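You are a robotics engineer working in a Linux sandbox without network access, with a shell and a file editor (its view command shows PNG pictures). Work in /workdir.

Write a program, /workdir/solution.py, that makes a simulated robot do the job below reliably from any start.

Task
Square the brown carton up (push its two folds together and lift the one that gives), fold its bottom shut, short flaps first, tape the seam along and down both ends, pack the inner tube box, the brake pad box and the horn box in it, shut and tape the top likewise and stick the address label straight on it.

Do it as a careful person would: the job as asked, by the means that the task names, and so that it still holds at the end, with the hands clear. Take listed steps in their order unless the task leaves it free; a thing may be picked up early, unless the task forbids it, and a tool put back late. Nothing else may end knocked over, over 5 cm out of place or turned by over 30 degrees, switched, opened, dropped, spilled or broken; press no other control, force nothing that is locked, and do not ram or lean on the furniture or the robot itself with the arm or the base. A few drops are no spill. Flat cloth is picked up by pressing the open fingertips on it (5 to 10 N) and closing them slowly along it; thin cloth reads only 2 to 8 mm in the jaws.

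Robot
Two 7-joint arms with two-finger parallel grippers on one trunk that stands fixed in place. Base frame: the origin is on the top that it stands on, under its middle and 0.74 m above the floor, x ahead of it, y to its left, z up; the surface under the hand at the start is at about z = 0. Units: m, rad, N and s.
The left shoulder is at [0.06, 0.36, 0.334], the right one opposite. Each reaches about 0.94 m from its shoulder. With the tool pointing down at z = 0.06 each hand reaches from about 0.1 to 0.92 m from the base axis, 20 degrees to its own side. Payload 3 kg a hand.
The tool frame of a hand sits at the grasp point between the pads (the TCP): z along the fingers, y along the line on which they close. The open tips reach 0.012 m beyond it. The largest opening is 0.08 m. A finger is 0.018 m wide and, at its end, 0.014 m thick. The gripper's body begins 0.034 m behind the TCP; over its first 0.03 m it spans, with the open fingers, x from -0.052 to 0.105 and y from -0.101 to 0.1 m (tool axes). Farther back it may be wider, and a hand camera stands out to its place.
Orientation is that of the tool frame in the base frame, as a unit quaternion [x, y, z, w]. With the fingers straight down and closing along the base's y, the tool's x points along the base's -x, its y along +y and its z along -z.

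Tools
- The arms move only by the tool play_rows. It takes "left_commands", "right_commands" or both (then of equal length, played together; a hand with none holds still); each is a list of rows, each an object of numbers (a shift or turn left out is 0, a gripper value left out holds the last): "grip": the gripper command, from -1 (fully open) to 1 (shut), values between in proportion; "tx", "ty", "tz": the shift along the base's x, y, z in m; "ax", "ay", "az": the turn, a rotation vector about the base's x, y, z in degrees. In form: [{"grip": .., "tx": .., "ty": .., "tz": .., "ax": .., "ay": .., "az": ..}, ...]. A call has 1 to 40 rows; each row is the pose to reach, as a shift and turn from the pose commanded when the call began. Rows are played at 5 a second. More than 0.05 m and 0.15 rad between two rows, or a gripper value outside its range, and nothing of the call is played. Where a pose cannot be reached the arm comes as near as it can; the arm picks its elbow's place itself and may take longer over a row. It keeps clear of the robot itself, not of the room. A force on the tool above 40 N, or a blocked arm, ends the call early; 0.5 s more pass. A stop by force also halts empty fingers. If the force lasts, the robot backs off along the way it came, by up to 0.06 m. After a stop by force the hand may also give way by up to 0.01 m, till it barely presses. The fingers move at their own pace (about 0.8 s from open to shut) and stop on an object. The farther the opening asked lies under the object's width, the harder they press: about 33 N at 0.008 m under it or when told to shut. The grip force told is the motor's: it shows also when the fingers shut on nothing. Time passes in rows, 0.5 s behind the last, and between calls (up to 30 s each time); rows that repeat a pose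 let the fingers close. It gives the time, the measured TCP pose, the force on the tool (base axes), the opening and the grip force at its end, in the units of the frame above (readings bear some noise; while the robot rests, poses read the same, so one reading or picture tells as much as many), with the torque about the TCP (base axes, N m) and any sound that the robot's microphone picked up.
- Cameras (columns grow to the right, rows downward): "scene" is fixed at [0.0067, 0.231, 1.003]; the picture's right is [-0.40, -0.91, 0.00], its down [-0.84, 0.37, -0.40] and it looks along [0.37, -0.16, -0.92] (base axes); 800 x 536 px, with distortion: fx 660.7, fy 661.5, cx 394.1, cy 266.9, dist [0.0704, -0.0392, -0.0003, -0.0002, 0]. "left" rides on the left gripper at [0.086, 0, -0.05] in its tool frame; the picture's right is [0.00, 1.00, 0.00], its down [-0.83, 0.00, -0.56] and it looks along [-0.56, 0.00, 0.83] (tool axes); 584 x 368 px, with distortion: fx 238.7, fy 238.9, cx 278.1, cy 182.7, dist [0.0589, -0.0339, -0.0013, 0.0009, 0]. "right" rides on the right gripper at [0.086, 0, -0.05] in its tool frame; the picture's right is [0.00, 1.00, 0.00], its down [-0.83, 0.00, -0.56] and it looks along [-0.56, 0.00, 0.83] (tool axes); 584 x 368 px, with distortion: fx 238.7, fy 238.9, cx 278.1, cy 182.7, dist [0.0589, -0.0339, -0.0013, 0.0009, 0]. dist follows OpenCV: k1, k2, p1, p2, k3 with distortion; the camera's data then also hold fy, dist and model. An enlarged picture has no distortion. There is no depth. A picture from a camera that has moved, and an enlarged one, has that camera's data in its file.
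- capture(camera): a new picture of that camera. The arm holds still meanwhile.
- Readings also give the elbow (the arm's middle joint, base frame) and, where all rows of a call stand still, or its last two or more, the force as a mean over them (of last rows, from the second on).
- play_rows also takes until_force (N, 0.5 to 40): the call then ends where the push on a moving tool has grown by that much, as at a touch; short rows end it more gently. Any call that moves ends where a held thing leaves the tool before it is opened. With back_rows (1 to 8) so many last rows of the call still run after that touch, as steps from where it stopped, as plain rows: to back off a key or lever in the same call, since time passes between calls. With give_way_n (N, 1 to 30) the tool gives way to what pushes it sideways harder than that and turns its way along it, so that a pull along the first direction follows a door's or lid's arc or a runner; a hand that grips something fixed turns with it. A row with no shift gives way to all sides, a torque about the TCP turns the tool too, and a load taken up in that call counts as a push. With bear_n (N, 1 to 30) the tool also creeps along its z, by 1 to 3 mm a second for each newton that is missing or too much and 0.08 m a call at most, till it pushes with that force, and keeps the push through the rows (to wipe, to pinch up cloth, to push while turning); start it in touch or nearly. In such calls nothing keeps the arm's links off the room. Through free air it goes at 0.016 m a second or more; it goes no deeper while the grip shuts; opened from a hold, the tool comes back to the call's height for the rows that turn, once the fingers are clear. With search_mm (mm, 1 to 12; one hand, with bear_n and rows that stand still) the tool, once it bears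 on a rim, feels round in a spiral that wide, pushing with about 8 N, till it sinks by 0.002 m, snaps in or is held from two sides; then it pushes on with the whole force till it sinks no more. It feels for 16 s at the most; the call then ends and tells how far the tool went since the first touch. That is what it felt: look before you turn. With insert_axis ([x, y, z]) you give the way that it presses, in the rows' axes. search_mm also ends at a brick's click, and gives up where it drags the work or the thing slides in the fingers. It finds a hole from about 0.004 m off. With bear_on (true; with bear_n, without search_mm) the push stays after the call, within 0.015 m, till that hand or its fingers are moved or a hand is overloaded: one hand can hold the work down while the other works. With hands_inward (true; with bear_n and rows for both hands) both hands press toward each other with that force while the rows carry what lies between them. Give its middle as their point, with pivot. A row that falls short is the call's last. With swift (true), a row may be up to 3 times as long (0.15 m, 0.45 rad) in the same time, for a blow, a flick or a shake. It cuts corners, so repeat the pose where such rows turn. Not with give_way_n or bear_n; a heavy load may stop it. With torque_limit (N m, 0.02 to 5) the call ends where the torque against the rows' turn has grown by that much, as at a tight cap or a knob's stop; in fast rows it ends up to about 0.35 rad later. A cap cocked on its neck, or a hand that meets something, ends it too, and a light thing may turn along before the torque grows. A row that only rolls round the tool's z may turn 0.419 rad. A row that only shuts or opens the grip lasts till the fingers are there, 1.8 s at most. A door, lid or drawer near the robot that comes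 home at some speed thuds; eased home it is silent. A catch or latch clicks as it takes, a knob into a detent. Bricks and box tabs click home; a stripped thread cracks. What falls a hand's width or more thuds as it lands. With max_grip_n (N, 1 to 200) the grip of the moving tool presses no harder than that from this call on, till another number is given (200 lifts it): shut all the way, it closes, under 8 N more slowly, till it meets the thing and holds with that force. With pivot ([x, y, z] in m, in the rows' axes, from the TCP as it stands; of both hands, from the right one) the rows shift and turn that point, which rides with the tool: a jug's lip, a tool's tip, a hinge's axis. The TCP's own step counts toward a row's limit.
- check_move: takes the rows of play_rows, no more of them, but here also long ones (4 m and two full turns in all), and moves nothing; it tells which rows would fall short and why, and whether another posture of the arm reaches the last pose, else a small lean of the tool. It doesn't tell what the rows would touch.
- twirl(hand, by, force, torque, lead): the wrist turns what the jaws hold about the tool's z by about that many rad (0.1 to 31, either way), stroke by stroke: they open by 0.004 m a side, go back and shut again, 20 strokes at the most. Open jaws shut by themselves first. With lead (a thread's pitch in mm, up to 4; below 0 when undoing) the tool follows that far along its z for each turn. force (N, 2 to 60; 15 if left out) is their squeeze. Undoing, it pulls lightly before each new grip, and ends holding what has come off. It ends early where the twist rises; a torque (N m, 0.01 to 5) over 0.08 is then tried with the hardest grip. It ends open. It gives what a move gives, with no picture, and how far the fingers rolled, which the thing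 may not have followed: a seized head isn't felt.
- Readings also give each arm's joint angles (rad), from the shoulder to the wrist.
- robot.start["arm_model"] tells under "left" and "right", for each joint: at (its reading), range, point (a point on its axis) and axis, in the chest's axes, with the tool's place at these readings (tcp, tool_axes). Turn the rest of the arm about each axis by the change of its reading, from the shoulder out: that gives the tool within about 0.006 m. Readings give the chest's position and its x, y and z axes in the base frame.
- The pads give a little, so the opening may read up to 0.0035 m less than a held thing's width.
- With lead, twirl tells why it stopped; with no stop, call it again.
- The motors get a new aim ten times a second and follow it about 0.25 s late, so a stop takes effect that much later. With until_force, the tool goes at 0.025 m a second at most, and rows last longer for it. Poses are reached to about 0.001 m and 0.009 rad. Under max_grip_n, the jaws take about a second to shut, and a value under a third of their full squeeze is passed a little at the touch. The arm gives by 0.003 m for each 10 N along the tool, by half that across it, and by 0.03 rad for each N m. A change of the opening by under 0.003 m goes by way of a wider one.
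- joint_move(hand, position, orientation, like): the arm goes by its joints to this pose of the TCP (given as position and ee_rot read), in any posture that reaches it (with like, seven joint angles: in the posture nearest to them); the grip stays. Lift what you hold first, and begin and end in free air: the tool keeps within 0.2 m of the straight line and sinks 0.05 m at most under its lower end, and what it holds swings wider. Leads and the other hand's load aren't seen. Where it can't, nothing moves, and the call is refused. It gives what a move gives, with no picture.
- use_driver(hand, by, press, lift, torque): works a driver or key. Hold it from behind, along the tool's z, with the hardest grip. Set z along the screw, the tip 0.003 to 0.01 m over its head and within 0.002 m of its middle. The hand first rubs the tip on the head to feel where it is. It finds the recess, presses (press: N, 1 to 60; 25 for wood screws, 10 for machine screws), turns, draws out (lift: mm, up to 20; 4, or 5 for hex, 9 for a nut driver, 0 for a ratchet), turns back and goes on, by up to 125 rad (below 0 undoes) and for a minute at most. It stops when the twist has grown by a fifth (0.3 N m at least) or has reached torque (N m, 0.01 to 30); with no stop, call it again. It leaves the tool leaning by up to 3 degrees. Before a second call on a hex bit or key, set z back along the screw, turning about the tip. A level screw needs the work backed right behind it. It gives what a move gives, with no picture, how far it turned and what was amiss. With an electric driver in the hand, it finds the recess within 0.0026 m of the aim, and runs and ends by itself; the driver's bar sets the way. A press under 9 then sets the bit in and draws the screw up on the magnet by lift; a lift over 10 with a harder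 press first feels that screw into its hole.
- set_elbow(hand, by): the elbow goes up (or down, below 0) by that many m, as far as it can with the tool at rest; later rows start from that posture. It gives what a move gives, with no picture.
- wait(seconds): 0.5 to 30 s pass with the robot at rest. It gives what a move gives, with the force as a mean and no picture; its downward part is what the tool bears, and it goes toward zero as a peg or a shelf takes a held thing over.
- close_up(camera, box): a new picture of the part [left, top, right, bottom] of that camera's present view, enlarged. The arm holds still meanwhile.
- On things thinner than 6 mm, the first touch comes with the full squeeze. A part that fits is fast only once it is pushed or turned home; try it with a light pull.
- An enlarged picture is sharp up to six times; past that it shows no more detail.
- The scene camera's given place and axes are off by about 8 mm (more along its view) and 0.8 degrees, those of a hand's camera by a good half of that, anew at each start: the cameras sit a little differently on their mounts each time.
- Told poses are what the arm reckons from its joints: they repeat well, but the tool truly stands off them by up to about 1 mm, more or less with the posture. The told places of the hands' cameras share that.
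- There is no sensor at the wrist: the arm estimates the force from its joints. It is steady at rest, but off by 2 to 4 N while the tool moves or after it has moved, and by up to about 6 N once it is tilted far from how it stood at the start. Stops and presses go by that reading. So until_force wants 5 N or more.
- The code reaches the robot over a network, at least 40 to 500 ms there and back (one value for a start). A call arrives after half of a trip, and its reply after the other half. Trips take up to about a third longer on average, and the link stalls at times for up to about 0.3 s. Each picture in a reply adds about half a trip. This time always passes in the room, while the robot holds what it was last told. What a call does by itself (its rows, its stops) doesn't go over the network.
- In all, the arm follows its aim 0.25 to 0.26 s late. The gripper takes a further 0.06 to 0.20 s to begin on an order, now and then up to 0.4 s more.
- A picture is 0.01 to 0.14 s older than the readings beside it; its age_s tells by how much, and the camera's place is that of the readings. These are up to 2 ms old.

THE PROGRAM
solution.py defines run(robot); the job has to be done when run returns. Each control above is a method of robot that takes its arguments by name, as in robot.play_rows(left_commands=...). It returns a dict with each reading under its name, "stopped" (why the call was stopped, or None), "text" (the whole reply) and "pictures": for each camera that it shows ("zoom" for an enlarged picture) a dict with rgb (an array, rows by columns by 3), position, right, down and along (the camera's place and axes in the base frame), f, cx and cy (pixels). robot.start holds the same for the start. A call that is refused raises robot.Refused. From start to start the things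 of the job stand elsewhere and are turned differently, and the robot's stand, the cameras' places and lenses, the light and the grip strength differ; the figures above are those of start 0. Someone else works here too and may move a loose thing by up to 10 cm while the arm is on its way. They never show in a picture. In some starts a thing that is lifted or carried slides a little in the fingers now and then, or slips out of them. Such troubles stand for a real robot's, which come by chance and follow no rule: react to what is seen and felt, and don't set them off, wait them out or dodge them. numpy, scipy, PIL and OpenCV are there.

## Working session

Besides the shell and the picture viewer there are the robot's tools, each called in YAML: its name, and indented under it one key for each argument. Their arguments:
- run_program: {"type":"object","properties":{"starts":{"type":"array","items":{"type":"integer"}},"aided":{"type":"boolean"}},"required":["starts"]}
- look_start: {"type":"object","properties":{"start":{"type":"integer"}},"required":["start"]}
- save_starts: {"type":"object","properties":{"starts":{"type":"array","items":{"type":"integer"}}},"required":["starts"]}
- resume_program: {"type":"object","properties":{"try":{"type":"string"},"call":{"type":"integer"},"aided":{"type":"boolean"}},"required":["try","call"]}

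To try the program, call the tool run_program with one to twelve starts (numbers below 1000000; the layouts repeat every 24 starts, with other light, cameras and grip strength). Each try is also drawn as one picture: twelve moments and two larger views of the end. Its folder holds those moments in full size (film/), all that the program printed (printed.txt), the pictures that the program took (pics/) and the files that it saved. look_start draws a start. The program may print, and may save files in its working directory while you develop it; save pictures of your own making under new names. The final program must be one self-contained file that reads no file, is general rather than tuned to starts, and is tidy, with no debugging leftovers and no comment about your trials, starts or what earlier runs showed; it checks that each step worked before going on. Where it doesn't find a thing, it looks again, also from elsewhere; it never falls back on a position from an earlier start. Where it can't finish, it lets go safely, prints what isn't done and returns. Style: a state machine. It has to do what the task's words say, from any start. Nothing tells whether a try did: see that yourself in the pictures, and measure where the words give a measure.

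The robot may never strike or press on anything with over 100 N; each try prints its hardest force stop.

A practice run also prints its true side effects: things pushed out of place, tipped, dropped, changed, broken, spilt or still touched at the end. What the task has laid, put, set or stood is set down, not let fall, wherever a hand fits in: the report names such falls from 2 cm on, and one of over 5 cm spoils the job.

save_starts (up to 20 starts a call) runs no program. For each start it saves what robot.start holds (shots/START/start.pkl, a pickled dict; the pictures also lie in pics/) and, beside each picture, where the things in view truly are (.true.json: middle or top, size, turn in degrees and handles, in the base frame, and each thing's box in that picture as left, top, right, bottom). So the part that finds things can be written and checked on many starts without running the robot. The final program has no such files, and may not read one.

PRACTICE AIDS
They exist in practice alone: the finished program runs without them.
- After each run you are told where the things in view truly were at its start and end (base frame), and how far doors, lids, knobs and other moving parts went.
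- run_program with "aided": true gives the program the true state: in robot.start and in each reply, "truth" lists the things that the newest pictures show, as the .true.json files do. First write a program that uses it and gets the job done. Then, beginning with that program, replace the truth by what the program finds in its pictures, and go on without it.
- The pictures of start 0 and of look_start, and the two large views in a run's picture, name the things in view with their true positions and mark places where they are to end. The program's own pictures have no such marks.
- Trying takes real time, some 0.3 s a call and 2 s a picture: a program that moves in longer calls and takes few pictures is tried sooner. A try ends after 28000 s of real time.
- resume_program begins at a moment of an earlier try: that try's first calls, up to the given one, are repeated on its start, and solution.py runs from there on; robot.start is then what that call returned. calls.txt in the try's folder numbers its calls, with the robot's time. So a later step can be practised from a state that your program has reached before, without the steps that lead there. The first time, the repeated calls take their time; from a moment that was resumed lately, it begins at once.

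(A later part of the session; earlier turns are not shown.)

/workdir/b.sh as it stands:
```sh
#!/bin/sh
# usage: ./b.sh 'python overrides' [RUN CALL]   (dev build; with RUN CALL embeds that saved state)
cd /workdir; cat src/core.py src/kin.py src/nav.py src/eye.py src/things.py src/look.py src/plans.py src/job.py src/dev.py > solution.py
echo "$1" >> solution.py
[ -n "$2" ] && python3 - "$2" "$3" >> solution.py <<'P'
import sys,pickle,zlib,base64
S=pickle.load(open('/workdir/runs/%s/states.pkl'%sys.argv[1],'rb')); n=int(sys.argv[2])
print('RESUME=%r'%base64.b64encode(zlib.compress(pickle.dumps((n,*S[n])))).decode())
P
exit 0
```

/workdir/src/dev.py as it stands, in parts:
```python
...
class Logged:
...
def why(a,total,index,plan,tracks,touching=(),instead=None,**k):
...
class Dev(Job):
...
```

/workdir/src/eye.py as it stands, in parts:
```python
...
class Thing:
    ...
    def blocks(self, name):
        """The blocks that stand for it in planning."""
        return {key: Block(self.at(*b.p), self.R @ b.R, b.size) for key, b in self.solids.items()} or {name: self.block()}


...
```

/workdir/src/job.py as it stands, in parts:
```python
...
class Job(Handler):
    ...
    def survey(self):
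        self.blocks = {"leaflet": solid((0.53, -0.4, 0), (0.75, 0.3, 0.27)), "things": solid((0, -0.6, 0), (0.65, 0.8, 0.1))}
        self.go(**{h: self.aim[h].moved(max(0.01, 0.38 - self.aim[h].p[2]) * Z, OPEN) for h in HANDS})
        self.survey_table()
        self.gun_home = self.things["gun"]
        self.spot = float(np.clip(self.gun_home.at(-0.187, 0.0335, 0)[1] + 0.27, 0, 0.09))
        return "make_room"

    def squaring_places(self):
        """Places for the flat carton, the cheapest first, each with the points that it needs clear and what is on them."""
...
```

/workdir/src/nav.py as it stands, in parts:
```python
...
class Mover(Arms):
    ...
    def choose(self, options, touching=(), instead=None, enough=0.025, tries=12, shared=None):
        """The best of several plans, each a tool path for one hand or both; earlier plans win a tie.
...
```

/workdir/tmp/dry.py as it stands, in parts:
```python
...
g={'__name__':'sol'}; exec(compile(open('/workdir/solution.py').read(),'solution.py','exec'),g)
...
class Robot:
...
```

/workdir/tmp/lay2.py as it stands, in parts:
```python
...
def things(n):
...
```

```bash
cd /workdir; cat src/look.py src/dev.py; cat tmp/dry.py
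```

```text
# The views of the whole table: the hand, the point looked at, the side that the camera stands on and its tilt.
SURVEY = [("right", (0.33, -0.38), 180, -5), ("right", (0.28, -0.2), 0, 27), ("right", (0.32, -0.05), -90, 25),
          ("right", (0.34, -0.05), 180, 15), ("left", (0.33, 0.45), 180, -5), ("left", (0.28, 0.3), 0, 27),
          ("left", (0.32, 0.1), 90, 25), ("left", (0.34, 0.05), 180, 15)]
SECOND_SURVEY = [("right", (0.35, -0.5), 90, 20), ("right", (0.25, -0.15), -45, 30), ("right", (0.25, 0.15), -30, 25),
                 ("left", (0.3, 0.58), -90, 15), ("left", (0.15, 0.35), 30, 35), ("left", (0.42, 0.3), 90, 20)]
# Where each thing is searched for: its model, the region's middle and reach, and the turns that it may have.
SEARCH = {"carton": (Carton(0 * Z, LYING, FLAT), (0.3, 0), (0.2, 0.35), range(-45, 46, 5)),
          "gun": (GUN, (0.47, -0.35), (0.25, 0.35), range(-90, 91, 5)),
          "leaflet": (LEAFLET.placed(0 * Z, LYING), (0.61, 0), (0.09, 0.3), range(-20, 21, 4)),
          "label": (LABEL.placed(LABEL.p, LYING), (0.42, 0.33), (0.18, 0.3), range(-50, 51, 5)),
          **{name: (model, (0.27, 0.25), (0.3, 0.5), range(0, 180, 10)) for name, model in BOXES.items()}}
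FOUND = 0.4


class Looker(Mover):
    """Arms that find the things with their hand cameras and keep track of them."""

    def __init__(self, robot):
        super().__init__(robot)
        self.cameras = {h: Camera() for h in HANDS}
        self.things = {}
        self.overview = []

    @property
    def carton(self):
        return self.things["carton"]

    def note(self, name, thing):
        self.things[name] = thing
        self.blocks.update(thing.blocks(name))

    def forget(self, name):
        """The thing no longer stands in the way."""
        for key in self.things[name].blocks(name):
            self.blocks.pop(key, None)

    def picture(self, hand):
        self.robot.wait(seconds=0.5)
        hiding = [POLE]
        for h in HANDS:
            centres, radii, link = balls(h, self.joints(h), self.load[h])
            hiding.append(np.column_stack([centres, 1.1 * radii])[(link < 5) | (link == 7) | (h != hand)])
            pose, half = self.pose(h), self.width(h) / 2
            hiding.append([(*(pose.p + pose.R @ vec(0, side * (half + y), z)), radius) for side in (1, -1)
                           for y, z, radius in ((0.007, 0.002, 0.02), (0.016, -0.016, 0.02), (0.024, -0.032, 0.023))])
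        hiding = np.concatenate(hiding)
        return View(self.robot.capture(camera=hand)["pictures"][hand], self.cameras[hand], hiding[:, :3], hiding[:, 3])

    def view(self, hand, target, side, tilt, distance, high=8):
        """A picture of target, as a list; it is empty if the hand can get to no place near that side."""
        options = [{hand: [view_pose(target, heading(side + d), k * tilt, far * distance, high)]}
                   for k, far in ((1, 1), (0.5, 1.2)) for d in (0, 20, -20, 45, -45, 75, -75)]
        room, plan, tracks = self.choose(options, tries=len(options))
        if room < 0.01:
            return []
        self.enter(plan, tracks)
        return [self.picture(hand)]

    def tour(self, stops):
        return [view for hand, xy, side, tilt in stops if hand not in self.busy
                for view in self.view(hand, vec(*xy, 0), side, tilt, 0.45, 0)]

    def seek(self, views, name, thing, reach, turns):
        """The thing's best place in the views, within reach of where it is given."""
        rival = {"brake pad box": "gun", "label": "leaflet"}.get(name)
        avoid = self.things[rival].blocks(rival).values() if rival in self.things else ()
        return search(views, thing, reach, turns, avoid)

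    def seek_anywhere(self, views, name):
        model, middle, reach, turns = SEARCH[name]
        if name == "carton" and name in self.things:
            model = self.carton
        return self.seek(views, name, model.placed((*middle, model.p[2]), model.R), reach, turns)

    def survey_table(self):
        """Find all the things, and learn the cameras' colours and mounts from the same pictures."""
        views, self.things = [], {}
        for stops in (SURVEY, SECOND_SURVEY):
            views += self.tour(stops)
            for camera in self.cameras.values():
                learn_table([view for view in views if view.camera is camera])
            for name in SEARCH:
                self.things[name] = self.seek_anywhere(views, name)
            found = fit(views, list(self.things.values()), list(self.cameras.values()), (12, 8, 8, 5, 5, 3, 2, 2))
            missing = [name for name, thing in zip(SEARCH, found) if thing.match < (0.2 if name == "leaflet" else FOUND)]
            if not missing:
                self.overview, self.blocks = views, {}
                for name, thing in zip(SEARCH, found):
                    self.note(name, thing)
                return
        raise Trouble("not found: " + ", ".join(missing))

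    def views_of(self, name, hands):
        thing = self.things[name]
        target, distance = (thing.p + 0.03 * Z, 0.38) if name == "carton" else (thing.block().p, 0.3)
        sides = {"left": 60, "right": -60}
        stops = [(h, sides[h]) for h in hands] + [(hands[0], -sides[hands[0]] / 3)] * (len(hands) == 1)
        return [view for hand, side in stops for view in self.view(hand, target, side, 28, distance)]

    def find(self, name, hands=HANDS, others=()):
        """Look at a thing where it should be, or may be like one of the others; failing that, all over the table."""
        thing = self.things[name]
        views = self.views_of(name, hands)
        turns = range(0, 180, 10) if name in BOXES else range(-40, 41, 5)
        best = fit(views, [thing])[0]
        if views and best.match < 0.85:
            guesses = [*others] + [self.seek(views, name, guess, (0.11, 0.11), turns) for guess in (thing, *others)]
            best = max([best] + [fit(views, [guess])[0] for guess in guesses], key=lambda t: t.match - 0.04 * (t is not best))
        for stops in (SURVEY, SECOND_SURVEY):
            if best.match < FOUND:
                views += self.tour(stops)
                best = fit(views, [self.seek_anywhere(views, name)])[0]
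        if best.match < FOUND:
            raise Trouble("the %s is not to be seen" % name)
        self.note(name, best)
        return best

    def confirm(self, name, hands):
        """Make sure, from where these hands are now, that nobody has moved the thing."""
        thing, views = self.things[name], [self.picture(hand) for hand in hands]
        now = fit(views, [thing], spans=(24, 12, 8, 5, 3))[0]
        inner = np.array([thing.at(*part.mean(0) + 0.6 * (corner - part.mean(0))) for part in thing.parts for corner in part])
        filled, count = share(views, thing.edge, inner)
        shift = np.linalg.norm(now.block().p - thing.block().p)
        if (now.match > FOUND and shift > 0.008) or (filled * count).sum() < 0.6 * count.sum():
            raise Trouble("the %s has moved" % name)

    def bare(self, points):
        """Which of these points the survey showed as bare table."""
        taken, count = share(self.overview, "not table", points)
        return (taken < 0.35) & (count > 0)


# ---- development only ----
import pickle as _pk, traceback as _tb, base64 as _b64, zlib as _zl, time as _time, os as _os
np.set_printoptions(precision=0, suppress=True, linewidth=200)
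RESUME=None; STOP=None; LOUD=()
class Logged:
    def __init__(s,robot):
        s._r=robot; s.start=robot.start; s.Refused=robot.Refused; s.dry=getattr(type(robot),'dry_',False); s.n=0
        s.log=[('start',{},{k:v for k,v in robot.start.items() if k!='pictures'})]; s.T={t['name']:t for t in robot.start.get('truth',[])}
    def __getattr__(s,n):
        def call(**k):
            try: r=getattr(s._r,n)(**k)
            except s.Refused as e:
                print('  REFUSED',n,k.get('hand',''),str(e)[:70]); s.log.append(('refused',k,{})); raise
            s.n+=1; s.log.append((n,k,{q:v for q,v in r.items() if q!='pictures'}))
            for t in r.get('truth',[]): s.T[t['name']]=dict(t,n=s.n)
            return r
        return call
def fit_carton(T):
    T={n[13:]:t for n,t in T.items() if n.startswith('brown carton')}
    al=[T[n]['now'] if n!='back wall' else 180-T[n]['now'] for n in ('left wall','right wall','back wall') if n in T]
    al=rad(np.mean(al)) if al else rad(88); d=vec(math.cos(al),0,math.sin(al)); o=vec(-d[2],0,d[0])
    W={'front':vec(0,0,0),'left':vec(-.115,0,.002)+.08*d+.002*o,'right':vec(.115,0,.002)+.08*d-.002*o,'back':vec(0,0,.004)+.16*d}
    A,B=[],[]; F=np.full((2,4),np.nan)
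    for w,p in W.items():
        n='' if w=='front' else w+' wall'
        if n in T: A.append(p); B.append(T[n]['centre'])
        for e,s in (('top',1),('bottom',-1)):
            n='%s %s flap'%(w,e)
            if n in T: A.append(p+Y*s*(.051 if w in ('front','back') else .047)); B.append(T[n]['pivot']); F[int(s>0),('right','back','left','front').index(w)]=T[n]['now']
    A,B=np.array(A),np.array(B)
    if len(A)<3 or np.linalg.matrix_rank(A-A.mean(0),1e-3)<2: return None
    R=Rot.align_vectors(B-B.mean(0),A-A.mean(0))[0].as_matrix()
    return B.mean(0)-R@A.mean(0)+R@(vec(0,0,.002)+.08*d),R,math.degrees(al),F
def why(a,total,index,plan,tracks,touching=(),instead=None,**k):
    blocks={n:b for n,b in {**a.blocks,**(instead or {})}.items() if b is not None}
    s='#%d %.0f'%(index,1e3*total)
    if total>=.0149: return s
    s+=(' apart %.0f arms %.0f'%(1e3*hands_apart(plan),1e3*arms_apart(tracks['left'],tracks['right'],a.load).min()) if len(plan)>1 else '')
    for hand,Q in tracks.items():
        room=clearances(hand,Q,blocks,a.others(hand) if len(plan)==1 and other(hand) in a.busy and 'shared' not in k else None,a.load[hand])
        n=min(room,key=lambda n:room[n].min()); hr=hand_room(dense(plan)[hand],blocks,touching); h=min(hr,key=hr.get)
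        s+=' |%s %s %.0f@%d/%d'%(hand[0],n,1e3*room[n].min(),room[n].argmin(),len(Q))+(' %s %.0f'%(h[5:],1e3*hr[h]) if hr[h]<.006 else '')
    return s
TRUE={'gun':'red tape gun','label':'address label','stuck label':'address label','leaflet':'carton leaflet'}
class Dev(Job):
    line=''; state=''
    def say(s,t): s.line+=' '+t
    def flush(s):
        if s.line: print(s.line)
        s.line=''
    def approach(s,options,need=0.0,**k):
        room,plan,tracks=s.choose(options,**k); s.say('['+(why(s,room,options.index(plan),plan,tracks,**k) if plan else 'no plan')+']')
        if room<need: raise Trouble('it is out of reach')
        s.enter(plan,tracks); return plan
    def cdesc(s,c):
        t='(%.0f,%.0f,%.0f a%.0f m%.2f)'%(*c.p[:2]*1e3,math.degrees(c.yaw)+90,c.corner,c.match)
        f=fit_carton({n:t for n,t in s.robot.T.items() if t.get('n',0)>=s.robot.n-8}) if not s.robot.dry else None
        if f:
            t+=' err(%.1f,%.1f,%.1f,%.1f a%.0f)'%(*(c.p-f[0])*1e3,math.degrees(rotvec(c.R@f[1].T)[2]),c.corner-f[2])
            if abs(c.R[2,1])>.5: t+=' fl%s/%s'%(c.flaps[c.end],f[3][c.end])
        elif abs(c.R[2,1])>.5 and not s.robot.dry: t+=' fl%s'%c.flaps[c.end]
        return ' '.join(t.replace('.]',']').replace('. ',' ').split())
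    def find(s,name,hands=HANDS,others=()):
        if s.robot.dry: s.views_of(name,hands); return s.things[name]
        t=Job.find(s,name,hands,others); q=s.robot.T.get(TRUE.get(name,name))
        if name=='carton': s.say(s.cdesc(t))
        elif q: s.say('%s err(%.1f,%.1f,%.0f) m%.2f'%(name[:5],*1e3*(((t.at(-.1415,.0505,0) if name=='gun' else t.p)-q['centre'])@t.R)[:2],(math.degrees(t.yaw)-q['yaw']+90)%180-90,t.match))
        else: s.say('%s m%.2f'%(name[:5],t.match))
        return t
    def picture(s,hand): return None if s.robot.dry else Job.picture(s,hand)
    def confirm(s,name,hands):
        if not s.robot.dry: Job.confirm(s,name,hands)
    def bare(s,p): return (p[:,1]<s.edge) if s.robot.dry else Job.bare(s,p)
    def survey_table(s):
        if not s.robot.dry: return Job.survey_table(s)
        s.tour(SURVEY); s.blocks={}; T=s.robot.T
        for n,(m,*_) in SEARCH.items():
            q=T[TRUE.get(n,'brown carton' if n=='carton' else n)]; R=turn(Z,rad(q['yaw'])); p=vec(*q['centre'][:2],m.p[2])+R@{'carton':vec(.08,0,0),'gun':vec(.1415,-.0505,0)}.get(n,0*X); s.note(n,m.placed(p,R))
        s.edge=max(s.things[n].p[1] for n in [*BOXES,'label'])+.08
    def go(s,**how):
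        if s.robot.dry: s.robot._r.job=s
        try: Job.go(s,**how)
        finally:
            if s.state in LOUD and not s.robot.dry:
                t=' '.join('%s%s'%(h[0],s.force(h)) for h in HANDS if h in how); f=fit_carton({t['name']:t for t in s.reply.get('truth',[])})
                if f: t+=' c%s %.0f a%.0f %s'%(f[0]*1e3,math.degrees(math.atan2(f[1][1,0],f[1][0,0]))+90,f[2],f[3][int(f[1][2,1]>0)] if abs(f[1][2,1])>.5 else '')
                s.say('\n    '+' '.join(t.replace('.]',']').replace('. ',' ').split())+' '+str(s.reply.get('heard',''))[:20])
    def step(s,state):
        s.flush(); s.state=state; s.line='%d %s:'%(s.robot.n+s.base,state)
        if state==STOP: s.flush(); return 'done'
        if not s.robot.dry:
            keep={k:v for k,v in s.__dict__.items() if k in ('things','blocks','load','busy','held','spot','gun_home','to_pack','cameras','aim','bare_map')}
            s.saved[s.robot.n+s.base]=(state,freeze(keep))
        try: return Job.step(s,state)
        finally: s.flush()
    def recover(s):
        if s.robot.dry or ONCE: raise RuntimeError('no recovery')
        Job.recover(s)
ONCE=False
def freeze(o):
    if isinstance(o,dict): return {k:freeze(v) for k,v in o.items()}
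    if isinstance(o,(Thing,Block,Pose,Camera)): return ('@',type(o).__name__,freeze(o.__dict__))
    return copy.deepcopy(o)
def thaw(o):
    if isinstance(o,dict): return {k:thaw(v) for k,v in o.items()}
    if isinstance(o,tuple) and len(o)==3 and isinstance(o[0],str) and o[0]=='@':
        n=globals()[o[1]].__new__(globals()[o[1]]); n.__dict__.update(thaw(o[2])); return n
    return o
def run(robot):
    L=Logged(robot); a=Dev(L); a.saved={}; a.base=0; state='survey'
    if RESUME:
        a.base,state,keep=_pk.loads(_zl.decompress(_b64.b64decode(RESUME))); a.__dict__.update(thaw(keep)); a.sync(); a.edge=.55
    try: a.run(state)
    except Exception as e:
        a.flush(); f=_tb.extract_tb(e.__traceback__); print('CRASH',repr(e),[(x.name,x.lineno) for x in f[-4:]] if 'no recovery' not in str(e) else '')
    finally:
        a.flush()
        if not L.dry: _pk.dump(L.log,open('log.pkl','wb')); _pk.dump(a.saved,open('states.pkl','wb'))
"""Kinematic dry run of solution.py: python3 tmp/dry.py START"""
import sys,pickle,json,glob,numpy as np
g={'__name__':'sol'}; exec(compile(open('/workdir/solution.py').read(),'solution.py','exec'),g)
Rot=g['Rot']; Pose=g['Pose']
GUNS={}
class Robot:
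    class Refused(Exception): pass
    dry_=True
    def __init__(s,n,log=None,call=None):
        s.start=pickle.load(open('/workdir/shots/%d/start.pkl'%n,'rb')); T={}
        for f in glob.glob('/workdir/shots/%d/pics/*.true.json'%n):
            for t in json.load(open(f))['things']: T[t['name']]=t
        import lay2; T=lay2.things(n)
        if 'brown carton' not in T:
            q=T['brown carton inside']; a=np.radians(q['yaw']); T['brown carton']=dict(name='brown carton',centre=[q.get('centre',q.get('top'))[0]-.0445*np.sin(a),q.get('centre',q.get('top'))[1]+.0445*np.cos(a),0],yaw=q['yaw'])
        if 'red tape gun' not in T: T['red tape gun']=dict(centre=[.33,T['brown carton']['centre'][1]-.39,.029],yaw=0); print('(gun guessed)')
        for k in T: T[k]['name']=k
        s.start['truth']=list(T.values())
        if log:
            L=pickle.load(open(log+'/log.pkl','rb'))
            for e in L[:call%len(L)+1]: s.start.update(e[2])
        s.q={h:np.array(s.start[h+'_joint angles']) for h in g['HANDS']}; s.t=0; s.w={h:.08 for h in s.q}
        s.cmd={h:g['forward'](h,s.q[h]) for h in s.q}
    def rep(s,**k):
        r=dict(s.start); r.update(stopped=None,text='',clock=s.t,heard='rip snap',left_wrist_force=[0,15,0],right_wrist_force=[0,-15,0])
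        for h in s.q:
            P=g['forward'](h,s.q[h]); r[h+'_position']=P.p.tolist(); r[h+'_ee_rot']=Rot.from_matrix(P.R).as_quat().tolist(); r[h+'_joint angles']=s.q[h].tolist(); r[h+'_width']=s.w[h]
        r.update(k); return r
    def play_rows(s,left_commands=None,right_commands=None,swift=False,**o):
        extra={}
        for h,rows in (('left',left_commands),('right',right_commands)):
            if not rows: continue
            assert len(rows)<=40
            c=s.cmd[h]; last=c
            for i,r in enumerate(rows):
                P=Pose(c.p+[r.get(k,0) for k in ('tx','ty','tz')],Rot.from_rotvec(np.radians([r.get(k,0) for k in ('ax','ay','az')])).as_matrix()@c.R)
                k=3 if swift else 1
                if np.linalg.norm(P.p-last.p)>0.05*k or np.linalg.norm(g['rotvec'](P.R@last.R.T))>0.15*k: raise s.Refused('row too long')
                q=g['follow'](h,s.q[h][None],[P])[0,0]
                if (q>g['JOINT_HI']).any() or (q<g['JOINT_LO']-[0,0,0,0,0,.376,0]).any():
                    extra[h+' hand out of reach']='row %d %s'%(i,np.round(q,2)); last=g['forward'](h,s.q[h]); break
                s.q[h]=q; last=P
                if 'grip' in r: s.w[h]=max((r['grip']>0.9)*(0.022 if P.p[2]>.06 or P.p[1]<-.1 else .048),(1-r['grip'])*.04)
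            s.cmd[h]=last
        s.t+=0.2*len(left_commands or right_commands)+.5
        return s.rep(**extra)
    def joint_move(s,hand,position,orientation,like=None):
        P=Pose(position,Rot.from_quat(orientation).as_matrix()); Q=g['postures'](hand,P,0.01); like=s.q[hand] if like is None else like
        s.q[hand]=Q[np.linalg.norm(Q-like,axis=1).argmin()]; s.cmd[hand]=P; s.t+=3; return s.rep()
    def __getattr__(s,n): return lambda **k:s.rep()
if __name__=='__main__':
    g['run'](Robot(int(sys.argv[1]),*([sys.argv[2],int(sys.argv[3])] if len(sys.argv)>2 else [])))
```

```bash
cd /workdir; cat src/eye.py; cat tmp/lay2.py; cat tmp/vt.py; cat tmp/lg.py; cat tmp/mont.py
```

```text
def ramp(value, low, high):
    return np.clip((value - low) / (high - low), 0, 1)


class Camera:
    """What has been learnt of a hand's camera: how it sits off its told place, and the table's colour in it."""

    def __init__(self):
        self.mount = np.zeros(6)
        self.table = None


class View:
    """A picture, its camera's place, and how far off the robot's own parts block it."""

    def __init__(self, picture, camera, centres, radii):
        self.camera = camera
        self.p = np.array(picture["position"], float)
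        self.R = np.column_stack([picture[k] for k in ("right", "down", "along")])
        self.focal = vec(picture["f"], picture.get("fy", picture["f"]))
        self.middle = vec(picture["cx"], picture["cy"])
        self.dist = picture.get("dist", np.zeros(5))
        red, green, blue = np.log(cv2.GaussianBlur(np.float32(picture["rgb"]), (0, 0), 0.6) + 4).transpose(2, 0, 1)
        self.tone = np.stack([red - green, blue - green, green], -1)
        self.maps = {}
        rows, columns = np.mgrid[0:green.shape[0]:4, 0:green.shape[1]:4]
        rays = np.stack([(columns - self.middle[0]) / self.focal[0], (rows - self.middle[1]) / self.focal[1],
                         np.ones(rows.shape)], -1)
        centres = (centres - self.p) @ self.R
        along = rays / np.linalg.norm(rays, axis=-1, keepdims=True) @ centres.T
        hit = (along > 0) & ((centres ** 2).sum(1) - along ** 2 < radii ** 2)
        self.clear = np.where(hit, centres[:, 2], 9.0).min(-1)

    def project(self, points, change=0):
        """Pixels and depths of points in the base frame."""
        mount = self.camera.mount + change
        q = (points - self.p) @ self.R - mount[3:]
        q = q - np.cross(mount[:3], q)
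        depth = q[..., 2]
        x, y = (np.clip(q[..., k] / np.maximum(depth, 0.01), -1.5, 1.5) for k in (0, 1))
        k1, k2, p1, p2, k3 = self.dist
        r2 = x * x + y * y
        gain = 1 + k1 * r2 + k2 * r2 ** 2 + k3 * r2 ** 3
        bent = np.stack([x * gain + 2 * p1 * x * y + p2 * (r2 + 2 * x * x),
                         y * gain + p1 * (r2 + 2 * y * y) + 2 * p2 * x * y], -1)
        return bent * self.focal + self.middle, np.where(r2 < 2.2, depth, -1.0)

    def sees(self, pixels, depth):
        size = np.array(self.tone.shape[1::-1])
        inside = ((pixels > 3) & (pixels < size - 4)).all(-1) & (depth > 0.02)
        cell = np.clip(pixels / 4 + 0.5, 0, np.array(self.clear.shape[::-1]) - 1).astype(int)
        return inside & (depth < self.clear[cell[..., 1], cell[..., 0]])

    def colour(self, name):
        """How surely each pixel has this colour, judged against the table's."""
        if name not in self.maps:
            u, v, light = (self.tone - self.camera.table).transpose(2, 0, 1)
            warm, off = 0.63 * u - 0.78 * v, 0.78 * u + 0.63 * v
            self.maps[name] = np.float32({
                "brown": lambda: ramp(warm, 0.28, 0.42) * ramp(abs(off), 0.24, 0.14),
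                "white": lambda: ramp(warm, 0.06, 0.16) * ramp(warm, 0.42, 0.32) * ramp(abs(off), 0.2, 0.1)
                * ramp(light, -0.2, 0.1),
                "red": lambda: ramp(off, 0.15, 0.4),
                "green": lambda: ramp(off, -0.15, -0.35) * ramp(v, 0.0, -0.15) * ramp(u, 0.05, -0.1),
                "blue": lambda: ramp(warm, -0.12, -0.35) * ramp(v, 0.05, 0.2),
                "not table": lambda: np.maximum(ramp(np.hypot(u, v), 0.1, 0.26), ramp(light, 0.35, 0.55)),
            }[name]())
        return self.maps[name]

    def read(self, image, pixels):
        return np.stack([map_coordinates(layer, [pixels[..., 1], pixels[..., 0]], order=1, mode="nearest")
                         for layer in np.atleast_3d(image).transpose(2, 0, 1)], -1).reshape(
            pixels.shape[:-1] + image.shape[2:])


def learn_table(views):
    """Find the table's colour in one camera's views: the commonest among the bluer ones in front of the robot."""
    floor = np.stack(np.meshgrid(np.arange(0.15, 0.5, 0.01), np.arange(-0.3, 0.45, 0.01), 0), -1).reshape(-1, 3)
    tones = []
    for view in views:
        pixels, depth = view.project(floor)
        tones.append(view.read(view.tone, pixels[view.sees(pixels, depth)]))
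    tones = np.concatenate(tones)
    table = tones[np.argsort(tones[:, 0] - tones[:, 1])[len(tones) // 5]]
    for _ in range(5):
        table = np.median(tones[np.linalg.norm(tones[:, :2] - table[:2], axis=1) < 0.08], 0)
    views[0].camera.table = table


def share(views, colour, points):
    """For each point, the share of the views that show this colour there, and the number that see it."""
    total, count = 0.0, 0
    for view in views:
        pixels, depth = view.project(points)
        seen = view.sees(pixels, depth)
        total, count = total + seen * view.read(view.colour(colour), pixels), count + seen
    return total / np.maximum(count, 1), count


def cuboid(low, high):
    return np.array(list(itertools.product(*zip(low, high))), float)


class Thing:
    """A thing on the table, as convex parts in its own axes; colour tells it from others, edge from what is behind it."""

    slack = vec(0.05, 0.05, 0.5)
    beside = ()
    solids = {}
    match = 0.0

    def __init__(self, parts, colour, edge=None, p=(0, 0, 0), R=np.eye(3)):
        self.parts, self.colour, self.edge = parts, colour, edge or colour
        self.p, self.R = np.array(p, float), np.array(R, float)

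    @property
    def yaw(self):
        return math.atan2(self.R[1, 0], self.R[0, 0])

    def at(self, *local):
        return self.p + self.R @ vec(*local)

    def placed(self, p, R):
        new = copy.copy(self)
        new.p, new.R = np.array(p, float), np.array(R, float)
        return new

    def varied(self, change):
        return self.placed(self.p + vec(*change[:2], 0), turn(Z, change[2]) @ self.R)

    def corners(self):
        return self.p + np.concatenate(self.parts) @ self.R.T

    def points(self):
        """Points along the edges and diagonals of its parts."""
        a, b = np.array([pair for part in self.parts for pair in itertools.combinations(part, 2)]).swapaxes(0, 1)
        return self.p + np.concatenate([a + t * (b - a) for t in np.linspace(0, 1, 6)]) @ self.R.T

    def block(self):
        local = np.concatenate(self.parts)
        return Block(self.at(*(local.min(0) + local.max(0)) / 2), self.R, np.ptp(local, axis=0))

    def blocks(self, name):
        """The blocks that stand for it in planning."""
        return {key: Block(self.at(*b.p), self.R @ b.R, b.size) for key, b in self.solids.items()} or {name: self.block()}


def search(views, thing, reach, turns, avoid=(), cell=0.006):
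    """The thing, shifted by up to reach (x, y) and turned by one of turns to where its colour fills it best."""
    inner = np.array([0.45 * (a + b) + 0.1 * part.mean(0) for part in thing.parts
                      for a, b in itertools.combinations_with_replacement(part, 2)])
    inner = np.unique(np.round(inner / 0.008), axis=0) * 0.008
    signs = [1] * len(inner) + [-1] * len(thing.beside)
    inner = np.array([*inner, *thing.beside]) @ thing.R.T
    steps = np.round(np.array(reach) / cell).astype(int)
    rim = int(np.linalg.norm(inner[:, :2], axis=1).max() / cell) + 2
    xs, ys = (thing.p[k] + cell * np.arange(-steps[k] - rim, steps[k] + rim + 1) for k in (0, 1))
    heights, level = np.unique(np.round((thing.p[2] + inner[:, 2]) / 0.015) * 0.015, return_inverse=True)
    grid = np.stack(np.meshgrid(heights, xs, ys, indexing="ij"), -1)[..., [1, 2, 0]]
    filled, count = share(views, thing.colour, grid)
    if thing.edge != thing.colour:
        filled = 0.6 * filled + 0.4 * share(views, thing.edge, grid)[0]
    filled = (filled * count + 0.3) / (count + 1)
    for block in avoid:
        filled[block.distance(grid) < 0] = 0
    best = (-math.inf, None)
    for angle in turns:
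        cells = np.round(inner @ turn(Z, rad(angle)).T / cell).astype(int) + rim
        score = sum(sign * filled[k, i:i + 2 * steps[0] + 1, j:j + 2 * steps[1] + 1]
                    for sign, k, (i, j, _) in zip(signs, level, cells))
        if score.max() > best[0]:
            shift = cell * (np.unravel_index(score.argmax(), score.shape) - steps)
            best = (score.max(), np.pad([*shift, rad(angle)], (0, len(thing.slack) - 3)))
    return thing.varied(best[1])


def outline(view, thing):
    """Points on the thing's outline in a view: the two corners that each lies between, how far along, its normal."""
    pixels, depth = view.project(thing.corners())
    hulls, first = [], 0
    for part in thing.parts:
        own = slice(first, first + len(part))
        if depth[own].min() > 0.02:
            a = first + cv2.convexHull(np.float32(pixels[own]), returnPoints=False)[:, 0]
            side = pixels[np.roll(a, -1)] - pixels[a]
            length = np.linalg.norm(side, axis=1) + 1e-9
            hulls.append((a, np.roll(a, -1), side[:, ::-1] * (1, -1) / length[:, None], length))
        first += len(part)
    if not hulls:
        return np.zeros(0, int), np.zeros(0, int), np.zeros((0, 1)), np.zeros((0, 2))
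    a, b, normal, length = map(np.concatenate, zip(*hulls))
    count = np.round(length / 5).astype(int)
    t = np.concatenate([(np.arange(n) + 0.5) / max(n, 1) for n in count])[:, None]
    a, b, normal = (np.repeat(v, count, 0) for v in (a, b, normal))
    outside = pixels[a] + t * (pixels[b] - pixels[a]) + 0.3 * normal
    keep = np.all([(outside @ n.T - (pixels[c] * n).sum(1)).max(1) > 0 for c, _, n, _ in hulls], 0)
    return a[keep], b[keep], t[keep], normal[keep]


def edges(view, colour, pixels, normal, span):
    """How far out along each normal the colour ends, and how clearly."""
    s = np.arange(-span - 3, span + 3.1, 0.5)
    profile = view.read(view.colour(colour), pixels[:, None] + s[:, None] * normal[:, None])
    summed = np.cumsum(profile, 1)
    inner, outer = (summed[:, 6:-6] - summed[:, :-12]) / 6, (summed[:, 12:] - summed[:, 6:-6]) / 6
    k = ((inner - outer) * (1 - 0.3 * (s[6:-6] / span) ** 2)).argmax(1)
    row = np.arange(len(k))
    drop = np.maximum(-np.diff(profile, axis=1), 0)[row[:, None], k[:, None] + np.arange(3, 10)]
    return s[k + 3] + 0.25 + 0.5 * (drop @ np.arange(7)) / (drop.sum(1) + 1e-6), (inner - outer)[row, k]


def fit(views, things, cameras=(), spans=(12, 8, 5, 3, 2, 2)):
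    """Fit the things' outlines to the views, and with them the mounts of these cameras.

    Each thing comes back with its match: the share of its visible outline that lies on an edge.
    """
    slack = np.concatenate([np.append(t.slack, 0.7) for t in things] + [[0.008] * 3 + [0.005] * 3] * len(cameras))
    starts = np.cumsum([0] + [len(t.slack) + 1 for t in things] + [6] * len(cameras))
    state = np.zeros(len(slack))
    state[starts[len(things)]:] = np.ravel([c.mount for c in cameras])
    for span in spans:
        H, g = np.diag(slack ** -2.0), -state / slack ** 2
        found = []
        for thing, i, j in zip(things, starts, starts[1:]):
            now = thing.varied(state[i:j - 1])
            corners = np.array([now.corners()] + [thing.varied(state[i:j - 1] + d).corners()
                                                  for d in np.diag(1e-3 * thing.slack)])
            hits = shown = 0
            for view in views:
                a, b, t, normal = outline(view, now)
                points = corners[:, a] + t * (corners[:, b] - corners[:, a])
                pixels, depth = view.project(points)
                seen = view.sees(pixels[0] + 3 * normal, depth[0]) & view.sees(pixels[0], depth[0])
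                if not seen.any():
                    continue
                points, pixels, normal = points[0, seen], pixels[:, seen], normal[seen]
                offset, clear = edges(view, thing.edge, pixels[0], normal, span)
                offset -= state[j - 1]
                J = np.zeros((len(offset), len(state)))
                J[:, i:j - 1] = ((pixels[1:] - pixels[0]) * normal).sum(-1).T / (1e-3 * thing.slack)
                J[:, j - 1] = 1
                if view.camera in cameras:
                    k = starts[len(things) + cameras.index(view.camera)]
                    J[:, k:k + 6] = np.array([((view.project(points, d)[0] - pixels[0]) * normal).sum(-1)
                                              for d in 1e-5 * np.eye(6)]).T / 1e-5
                weight = ramp(clear, 0.25, 0.6) / (1 + (offset / (0.35 * span)) ** 2) / (0.5 * span) ** 2
                H, g = H + (J.T * weight) @ J, g + (J.T * weight) @ offset
                hits, shown = hits + np.sum((clear > 0.35) & (abs(offset) < 1.5)), shown + len(offset)
            found.append(hits / (shown + 10))
        state = state + np.linalg.solve(H, g)
        for camera, k in zip(cameras, starts[len(things):]):
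            camera.mount = state[k:k + 6]
    out = [thing.varied(state[i:j - 1]) for thing, i, j in zip(things, starts, starts[1:])]
    for thing, match in zip(out, found):
        thing.match = match
    return out
import sys,os,pickle,numpy as np,cv2; sys.path.insert(0,'/workdir/tmp'); import lay
def things(n):
    T=lay.things(n)
    import glob
    for d in glob.glob('/workdir/runs/*_start%d'%n):
        if int(d.split('/')[-1][:3])<41 or not os.path.exists(d+'/log.pkl'): continue
        for e in pickle.load(open(d+'/log.pkl','rb'))[:20]:
            for t in e[2].get('truth',[]): T.setdefault(t['name'],t)
    if n==12: T['red tape gun']=dict(centre=[.328,-.4,.029],yaw=28,size=[.307,.125,.058])
    return T
if __name__=='__main__':
  ims=[]
  for n in range(24):
    T=things(n); im=np.full((215,390,3),255,np.uint8)
    P=lambda p:(int(205-p[1]*290),int(205-p[0]*290))
    def rect(c,yaw,sz,col):
        R=np.array([[np.cos(yaw),-np.sin(yaw)],[np.sin(yaw),np.cos(yaw)]])
        cv2.polylines(im,[np.array([P(np.array(c[:2])+R@(np.array(k)*np.array(sz[:2])/2)) for k in ((1,1),(1,-1),(-1,-1),(-1,1))])],True,col,1,cv2.LINE_AA)
    rect((.275,-.02),0,(.168,.238),(210,210,210))
    for y in (.36,-.36): cv2.circle(im,P((.06,y)),22,(150,150,150),1)
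    cv2.circle(im,P((0,0)),12,(150,150,150),1)
    for k,t in T.items():
        col={'inner tube box':(0,160,0),'brake pad box':(0,0,255),'horn box':(255,0,0),'label feeder':(0,0,0),'address label':(128,128,128),'red tape gun':(255,0,255),'carton leaflet':(0,0,0)}.get(k)
        y=np.radians(t.get('yaw',0))
        if col: rect(t['centre'],y,t['size'],col)
        if k=='brown carton': rect(np.array(t['centre'][:2])+.08*np.array([np.cos(y),np.sin(y)]),y,np.array([.39,.26]),(50,130,200))
    cv2.putText(im,str(n),(3,15),0,.55,(0,0,0),1); cv2.rectangle(im,(0,0),(389,214),(200,200,200)); ims.append(im)
  ims.append(ims[0]*0); cv2.imwrite('/workdir/tmp/a.png',np.vstack([np.hstack(ims[i:i+5]) for i in range(0,25,5)]))
import sys,glob,pickle,time,json
sys.path.insert(0,'/workdir/tmp'); import camlib
for f in ('core','kin','eye','things'): exec(compile(open('/workdir/src/%s.py'%f).read(),f,'exec'))
np.set_printoptions(precision=1,suppress=True,linewidth=200)
def finger_balls(pose,w):
    b=np.array([(0,s*(w/2+y),z,r) for s in (1,-1) for y,z,r in ((.007,.002,.022),(.016,-.016,.021),(.024,-.032,.024))])
    return pose.p+b[:,:3]@pose.R.T,b[:,3]
def load_run(d,cams=None):
    log=[e for e in pickle.load(open(d+'/log.pkl','rb')) if e[0]!='refused']; T={}; cams=cams or {h:Camera() for h in HANDS}; V=[]
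    files=[f for f in sorted(glob.glob(d+'/pics/*.png')) if '000_' not in f and 'scene' not in f and 'zoom' not in f]
    last=None
    for n,k,r in log:
        for t in r.get('truth',[]): T[t['name']]=t
        if 'left_position' in r: last=r
        if n=='capture' and k['camera']!='scene':
            h=k['camera']; c=camlib.load(files[len(V)]); C,Rr=[],[]
            for g in HANDS:
                cc,rr,kk=balls(g,np.array(last[g+'_joint angles'])); m=(kk<5) if g==h else kk>=0; C.append(cc[m]); Rr.append(rr[m]*1.1)
                cc,rr=finger_balls(Pose(last[g+'_position'],Rot.from_quat(last[g+'_ee_rot']).as_matrix()),last[g+'_width']); C.append(cc); Rr.append(rr)
            v=View(c,cams[h],np.concatenate(C+[POLE[:,:3]]),np.concatenate(Rr+[POLE[:,3]])); v.rgb=c['rgb']; v.hand=h; v.truth={t['name']:t for t in r.get('truth',[])}; V.append(v)
    return V,T,cams
def draw(v,things,scale=1):
    im=cv2.resize(np.ascontiguousarray(v.rgb[:,:,::-1]),None,fx=scale,fy=scale,interpolation=cv2.INTER_CUBIC)
    m=cv2.resize(np.uint8(v.clear<5),im.shape[1::-1],interpolation=cv2.INTER_NEAREST)>0; im[m]=im[m]//2+np.uint8([60,0,60])
    for t in things:
        a,b,s,n=outline(v,t); c=t.corners(); px,d=v.project(c[a]+s*(c[b]-c[a])); ok=v.sees(px,d)
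        if not ok.any(): continue
        off,cl=edges(v,t.edge,px[ok],n[ok],3)
        for p,o,q in zip(px[ok],off,cl): cv2.circle(im,tuple(((p+.5)*scale).astype(int)),1,(0,255,0) if q>.35 and abs(o)<1.5 else (0,0,255),-1)
    return im
def sheet(ims,cols,path='/workdir/tmp/a.png'):
    ims=list(ims)+[np.zeros_like(ims[0])]*(-len(ims)%cols); cv2.imwrite(path,np.vstack([np.hstack(ims[i:i+cols]) for i in range(0,len(ims),cols)]))
import pickle,sys,numpy as np
np.set_printoptions(precision=3,suppress=True,linewidth=200)
L=pickle.load(open('/workdir/runs/%s/log.pkl'%sys.argv[1],'rb')); h=sys.argv[4] if len(sys.argv)>4 else 'right'
for i,(n,k,r) in list(enumerate(L))[int(sys.argv[2]):int(sys.argv[3])]:
    if h+'_position' not in r: continue
    g=[(t['centre'],t['yaw'],t.get('tilt')) for t in r.get('truth',[]) if len(sys.argv)>5 and sys.argv[5] in t['name']]
    print(i,n,k.get('hand',''),'t%.1f'%r['clock'],np.array(r[h+'_position']),'F',r[h+'_wrist_force'],'M',r[h+'_moment'],'w',r[h+'_width'],r[h+'_grip_force'],r.get('heard',''),(r['stopped'] or '')[:250],g)
import cv2, numpy as np, sys
def mont(files, cols, w=None, out='tmp/m.png', labels=None):
    ims=[cv2.imread(f) if isinstance(f,str) else f for f in files]
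    if w is None: w=ims[0].shape[1]
    r=[]
    for i,im in enumerate(ims):
        h=int(round(im.shape[0]*w/im.shape[1]))
        im=cv2.resize(im,(w,h),interpolation=cv2.INTER_AREA if w<im.shape[1] else cv2.INTER_CUBIC)
        lab=labels[i] if labels else (files[i].split('/')[-1] if isinstance(files[i],str) else str(i))
        cv2.putText(im,lab,(4,16),0,0.5,(0,0,0),3);cv2.putText(im,lab,(4,16),0,0.5,(0,255,255),1)
        r.append(im)
    H=max(i.shape[0] for i in r)
    r=[np.pad(i,((0,H-i.shape[0]),(0,0),(0,0))) for i in r]
    while len(r)%cols: r.append(np.zeros_like(r[0]))
    cv2.imwrite(out,np.vstack([np.hstack(r[i:i+cols]) for i in range(0,len(r),cols)]))
if __name__=='__main__':
    mont(sys.argv[4:],int(sys.argv[2]),int(sys.argv[3]),sys.argv[1])
```

```bash
cd /workdir; python3 tmp/lay2.py; ls runs | tail -30; ./b.sh ''; time python3 tmp/dry.py 0
```

```text
023_start12
024_start12
025_start12
026_start12
027_start12
028_start12
029_start12
030_start12
031_start12
032_start12
033_start12
034_start12
035_start12
036_start12
037_start12
038_start12
039_start12
040_start12
041_start0
041_start1
041_start10
041_start11
041_start2
041_start3
041_start4
041_start5
041_start6
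041_start7
041_start8
041_start9
0 survey:
10 make_room: [#0 12 |r joints 12@3/7 at gun roll 5] [no plan]
make_room: it is out of reach
CRASH RuntimeError('no recovery') 
real	0m22.219s
user	0m21.801s
sys	0m0.588s
```

View /workdir/tmp/a.png

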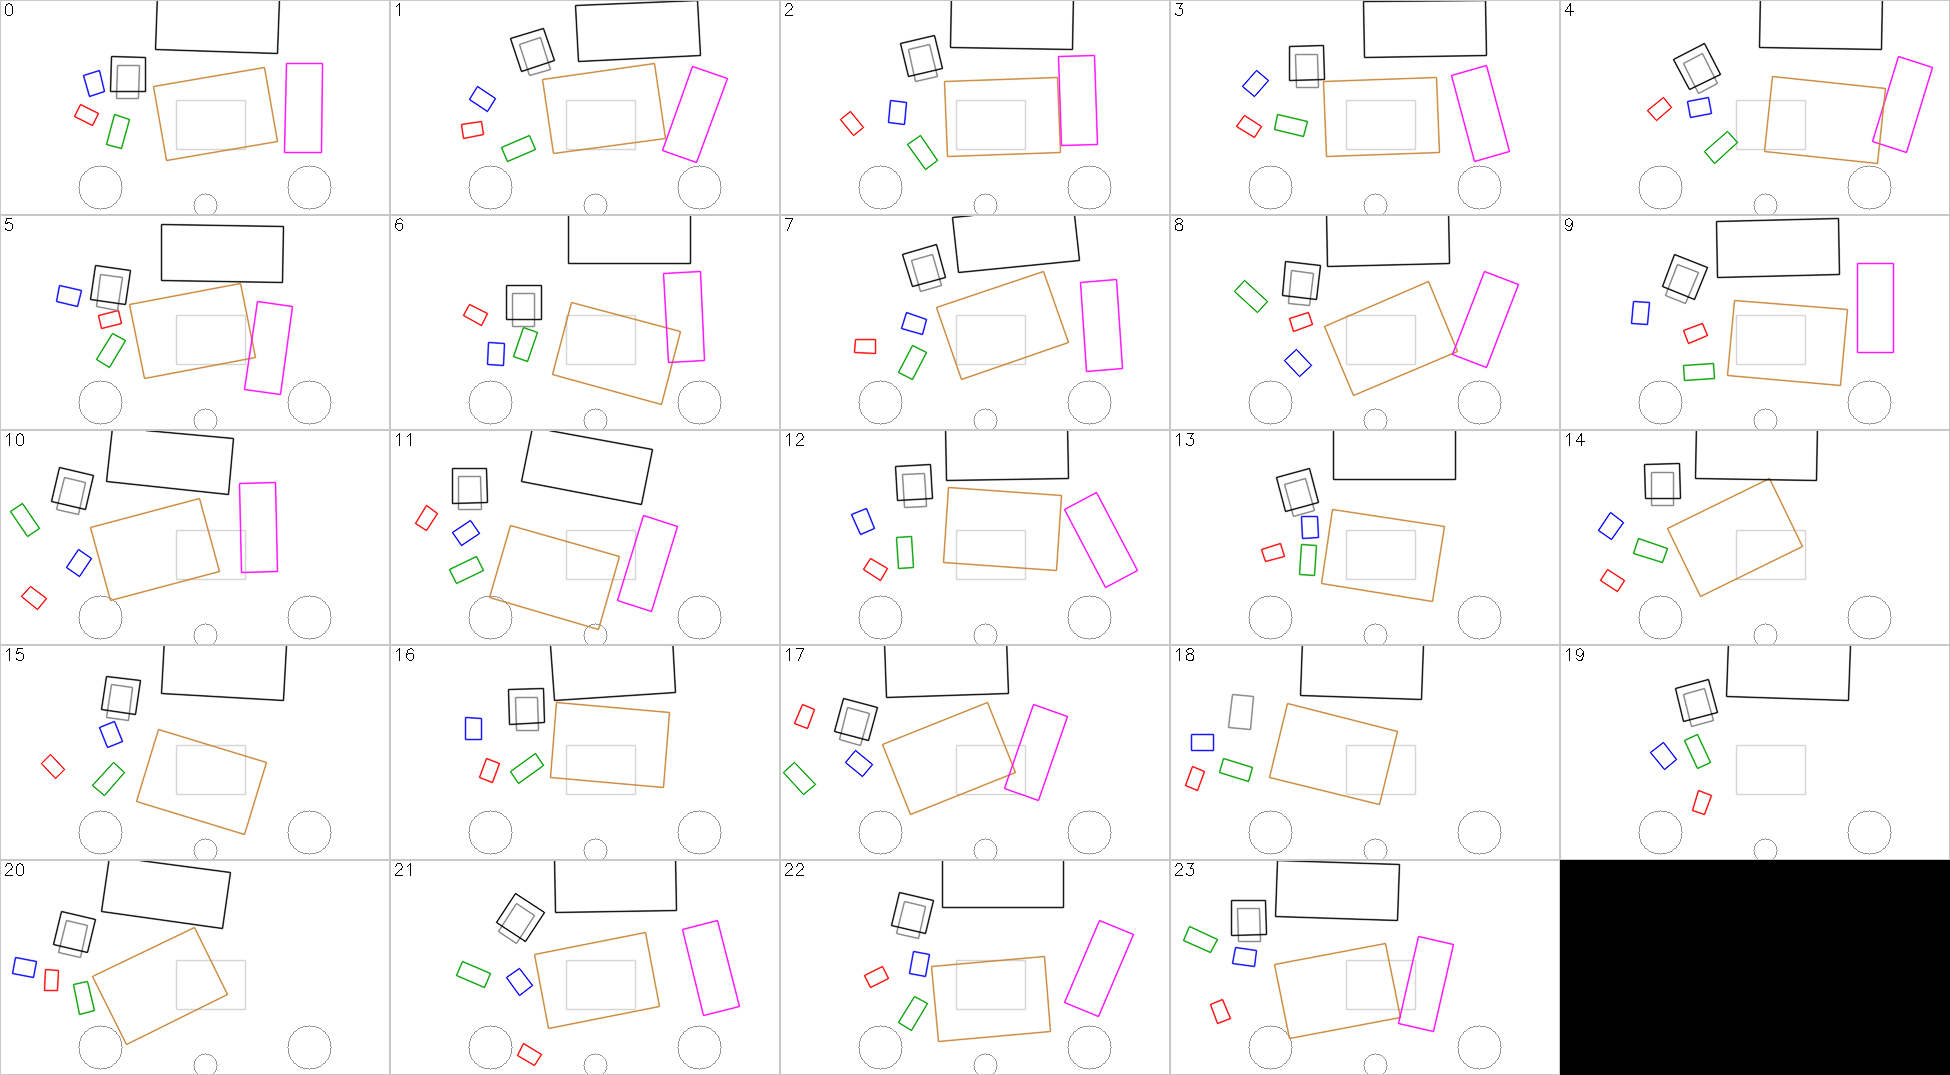

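```bash
cd /workdir; cat > tmp/d1.py <<'E'
import sys,time; sys.path.insert(0,'/workdir/tmp')
import dry; from dry import *
globals().update({k:v for k,v in g.items() if not k.startswith('__')})
def job(n):
    r=dry.Robot(n); L=Logged(r); a=Dev(L); a.saved={}; a.base=0; a.tour=lambda s:[]; a.survey(); a.line=''; return a
if __name__=='__main__':
  for n in map(int,sys.argv[1:]):
    a=job(n); c=a.carton; print(n,'carton',c.p*1e3,round(math.degrees(c.yaw)+90),'spot',round(a.spot,3),'gun',a.gun_home.p*1e3,round(math.degrees(a.gun_home.yaw)))
    t=time.time(); P=a.squaring_places(); print(' t %.1f'%(time.time()-t),len(P))
    for place,plan,points,blocking in P[:8]:
        gone = {key: None for name in blocking + ["carton"] for key in a.things[name].blocks(name)}
        t=time.time(); room,pl,tr=a.choose([plan],instead=gone)
        print('  ',place.p*1e3,round(math.degrees(place.yaw)+90),'shift %.0f'%(1e3*(plan['left'][3].p[1]-plan['left'][-3].p[1])),blocking,why(a,room,0,pl,tr,instead=gone) if pl else None,'%.1fs'%(time.time()-t))
E
python3 tmp/d1.py 0 12
```

```text
0 carton [314. -36.   7.] 10 spot 0.0 gun [ 475. -394.   29.] -1
 t 4.9 221
   [ 330. -100.    7.] 0 shift -13 ['gun'] None 0.1s
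   [345. -80.   7.] 0 shift -13 ['gun'] #0 1 apart 180 arms 19 |l joints 2@21/35 at inner tube box 0 |r joints 4@0/35 0.1s
   [330. -80.   7.] -6 shift -13 ['gun'] None 0.1s
   [330. -40.   7.] -6 shift 46 ['gun'] None 0.1s
   [ 315. -100.    7.] 0 shift -13 ['gun'] None 0.1s
   [ 330. -120.    7.] 0 shift -13 ['gun'] None 0.1s
   [330. -80.   7.] 0 shift 47 ['gun'] None 0.1s
   [ 345. -100.    7.] 0 shift -13 ['gun'] #0 2 apart 180 arms 32 |l joints 2@21/35 at table 6 |r joints 2@0/35 0.1s
12 carton [365. -61.   7.] -4 spot 0.0 gun [ 477. -378.   29.] 28
 t 2.9 214
   [330. -20.   7.] 0 shift 47 ['inner tube box'] #0 -200 apart 180 arms 178 |l joints -17@21/34 at table 6 |r joints -200@2/34 0.1s
   [330. -40.   7.] 0 shift 47 ['inner tube box'] None 0.1s
   [315. -20.   7.] 0 shift 47 ['inner tube box'] None 0.0s
   [345. -40.   7.] 0 shift 47 ['inner tube box'] #0 2 apart 180 arms 9 |l pole 2@3/34 at table 6 |r joints 10@0/34 0.2s
   [330. -20.   7.] -6 shift 46 ['inner tube box'] None 0.1s
   [330. -20.   7.] 6 shift 46 ['inner tube box'] #0 -39 apart 180 arms 99 |l joints -39@23/34 at table 6 |r joints -17@25/34 0.1s
   [315. -40.   7.] 0 shift 47 ['inner tube box'] None 0.0s
   [330. -40.   7.] -6 shift 46 ['inner tube box'] None 0.1s
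```

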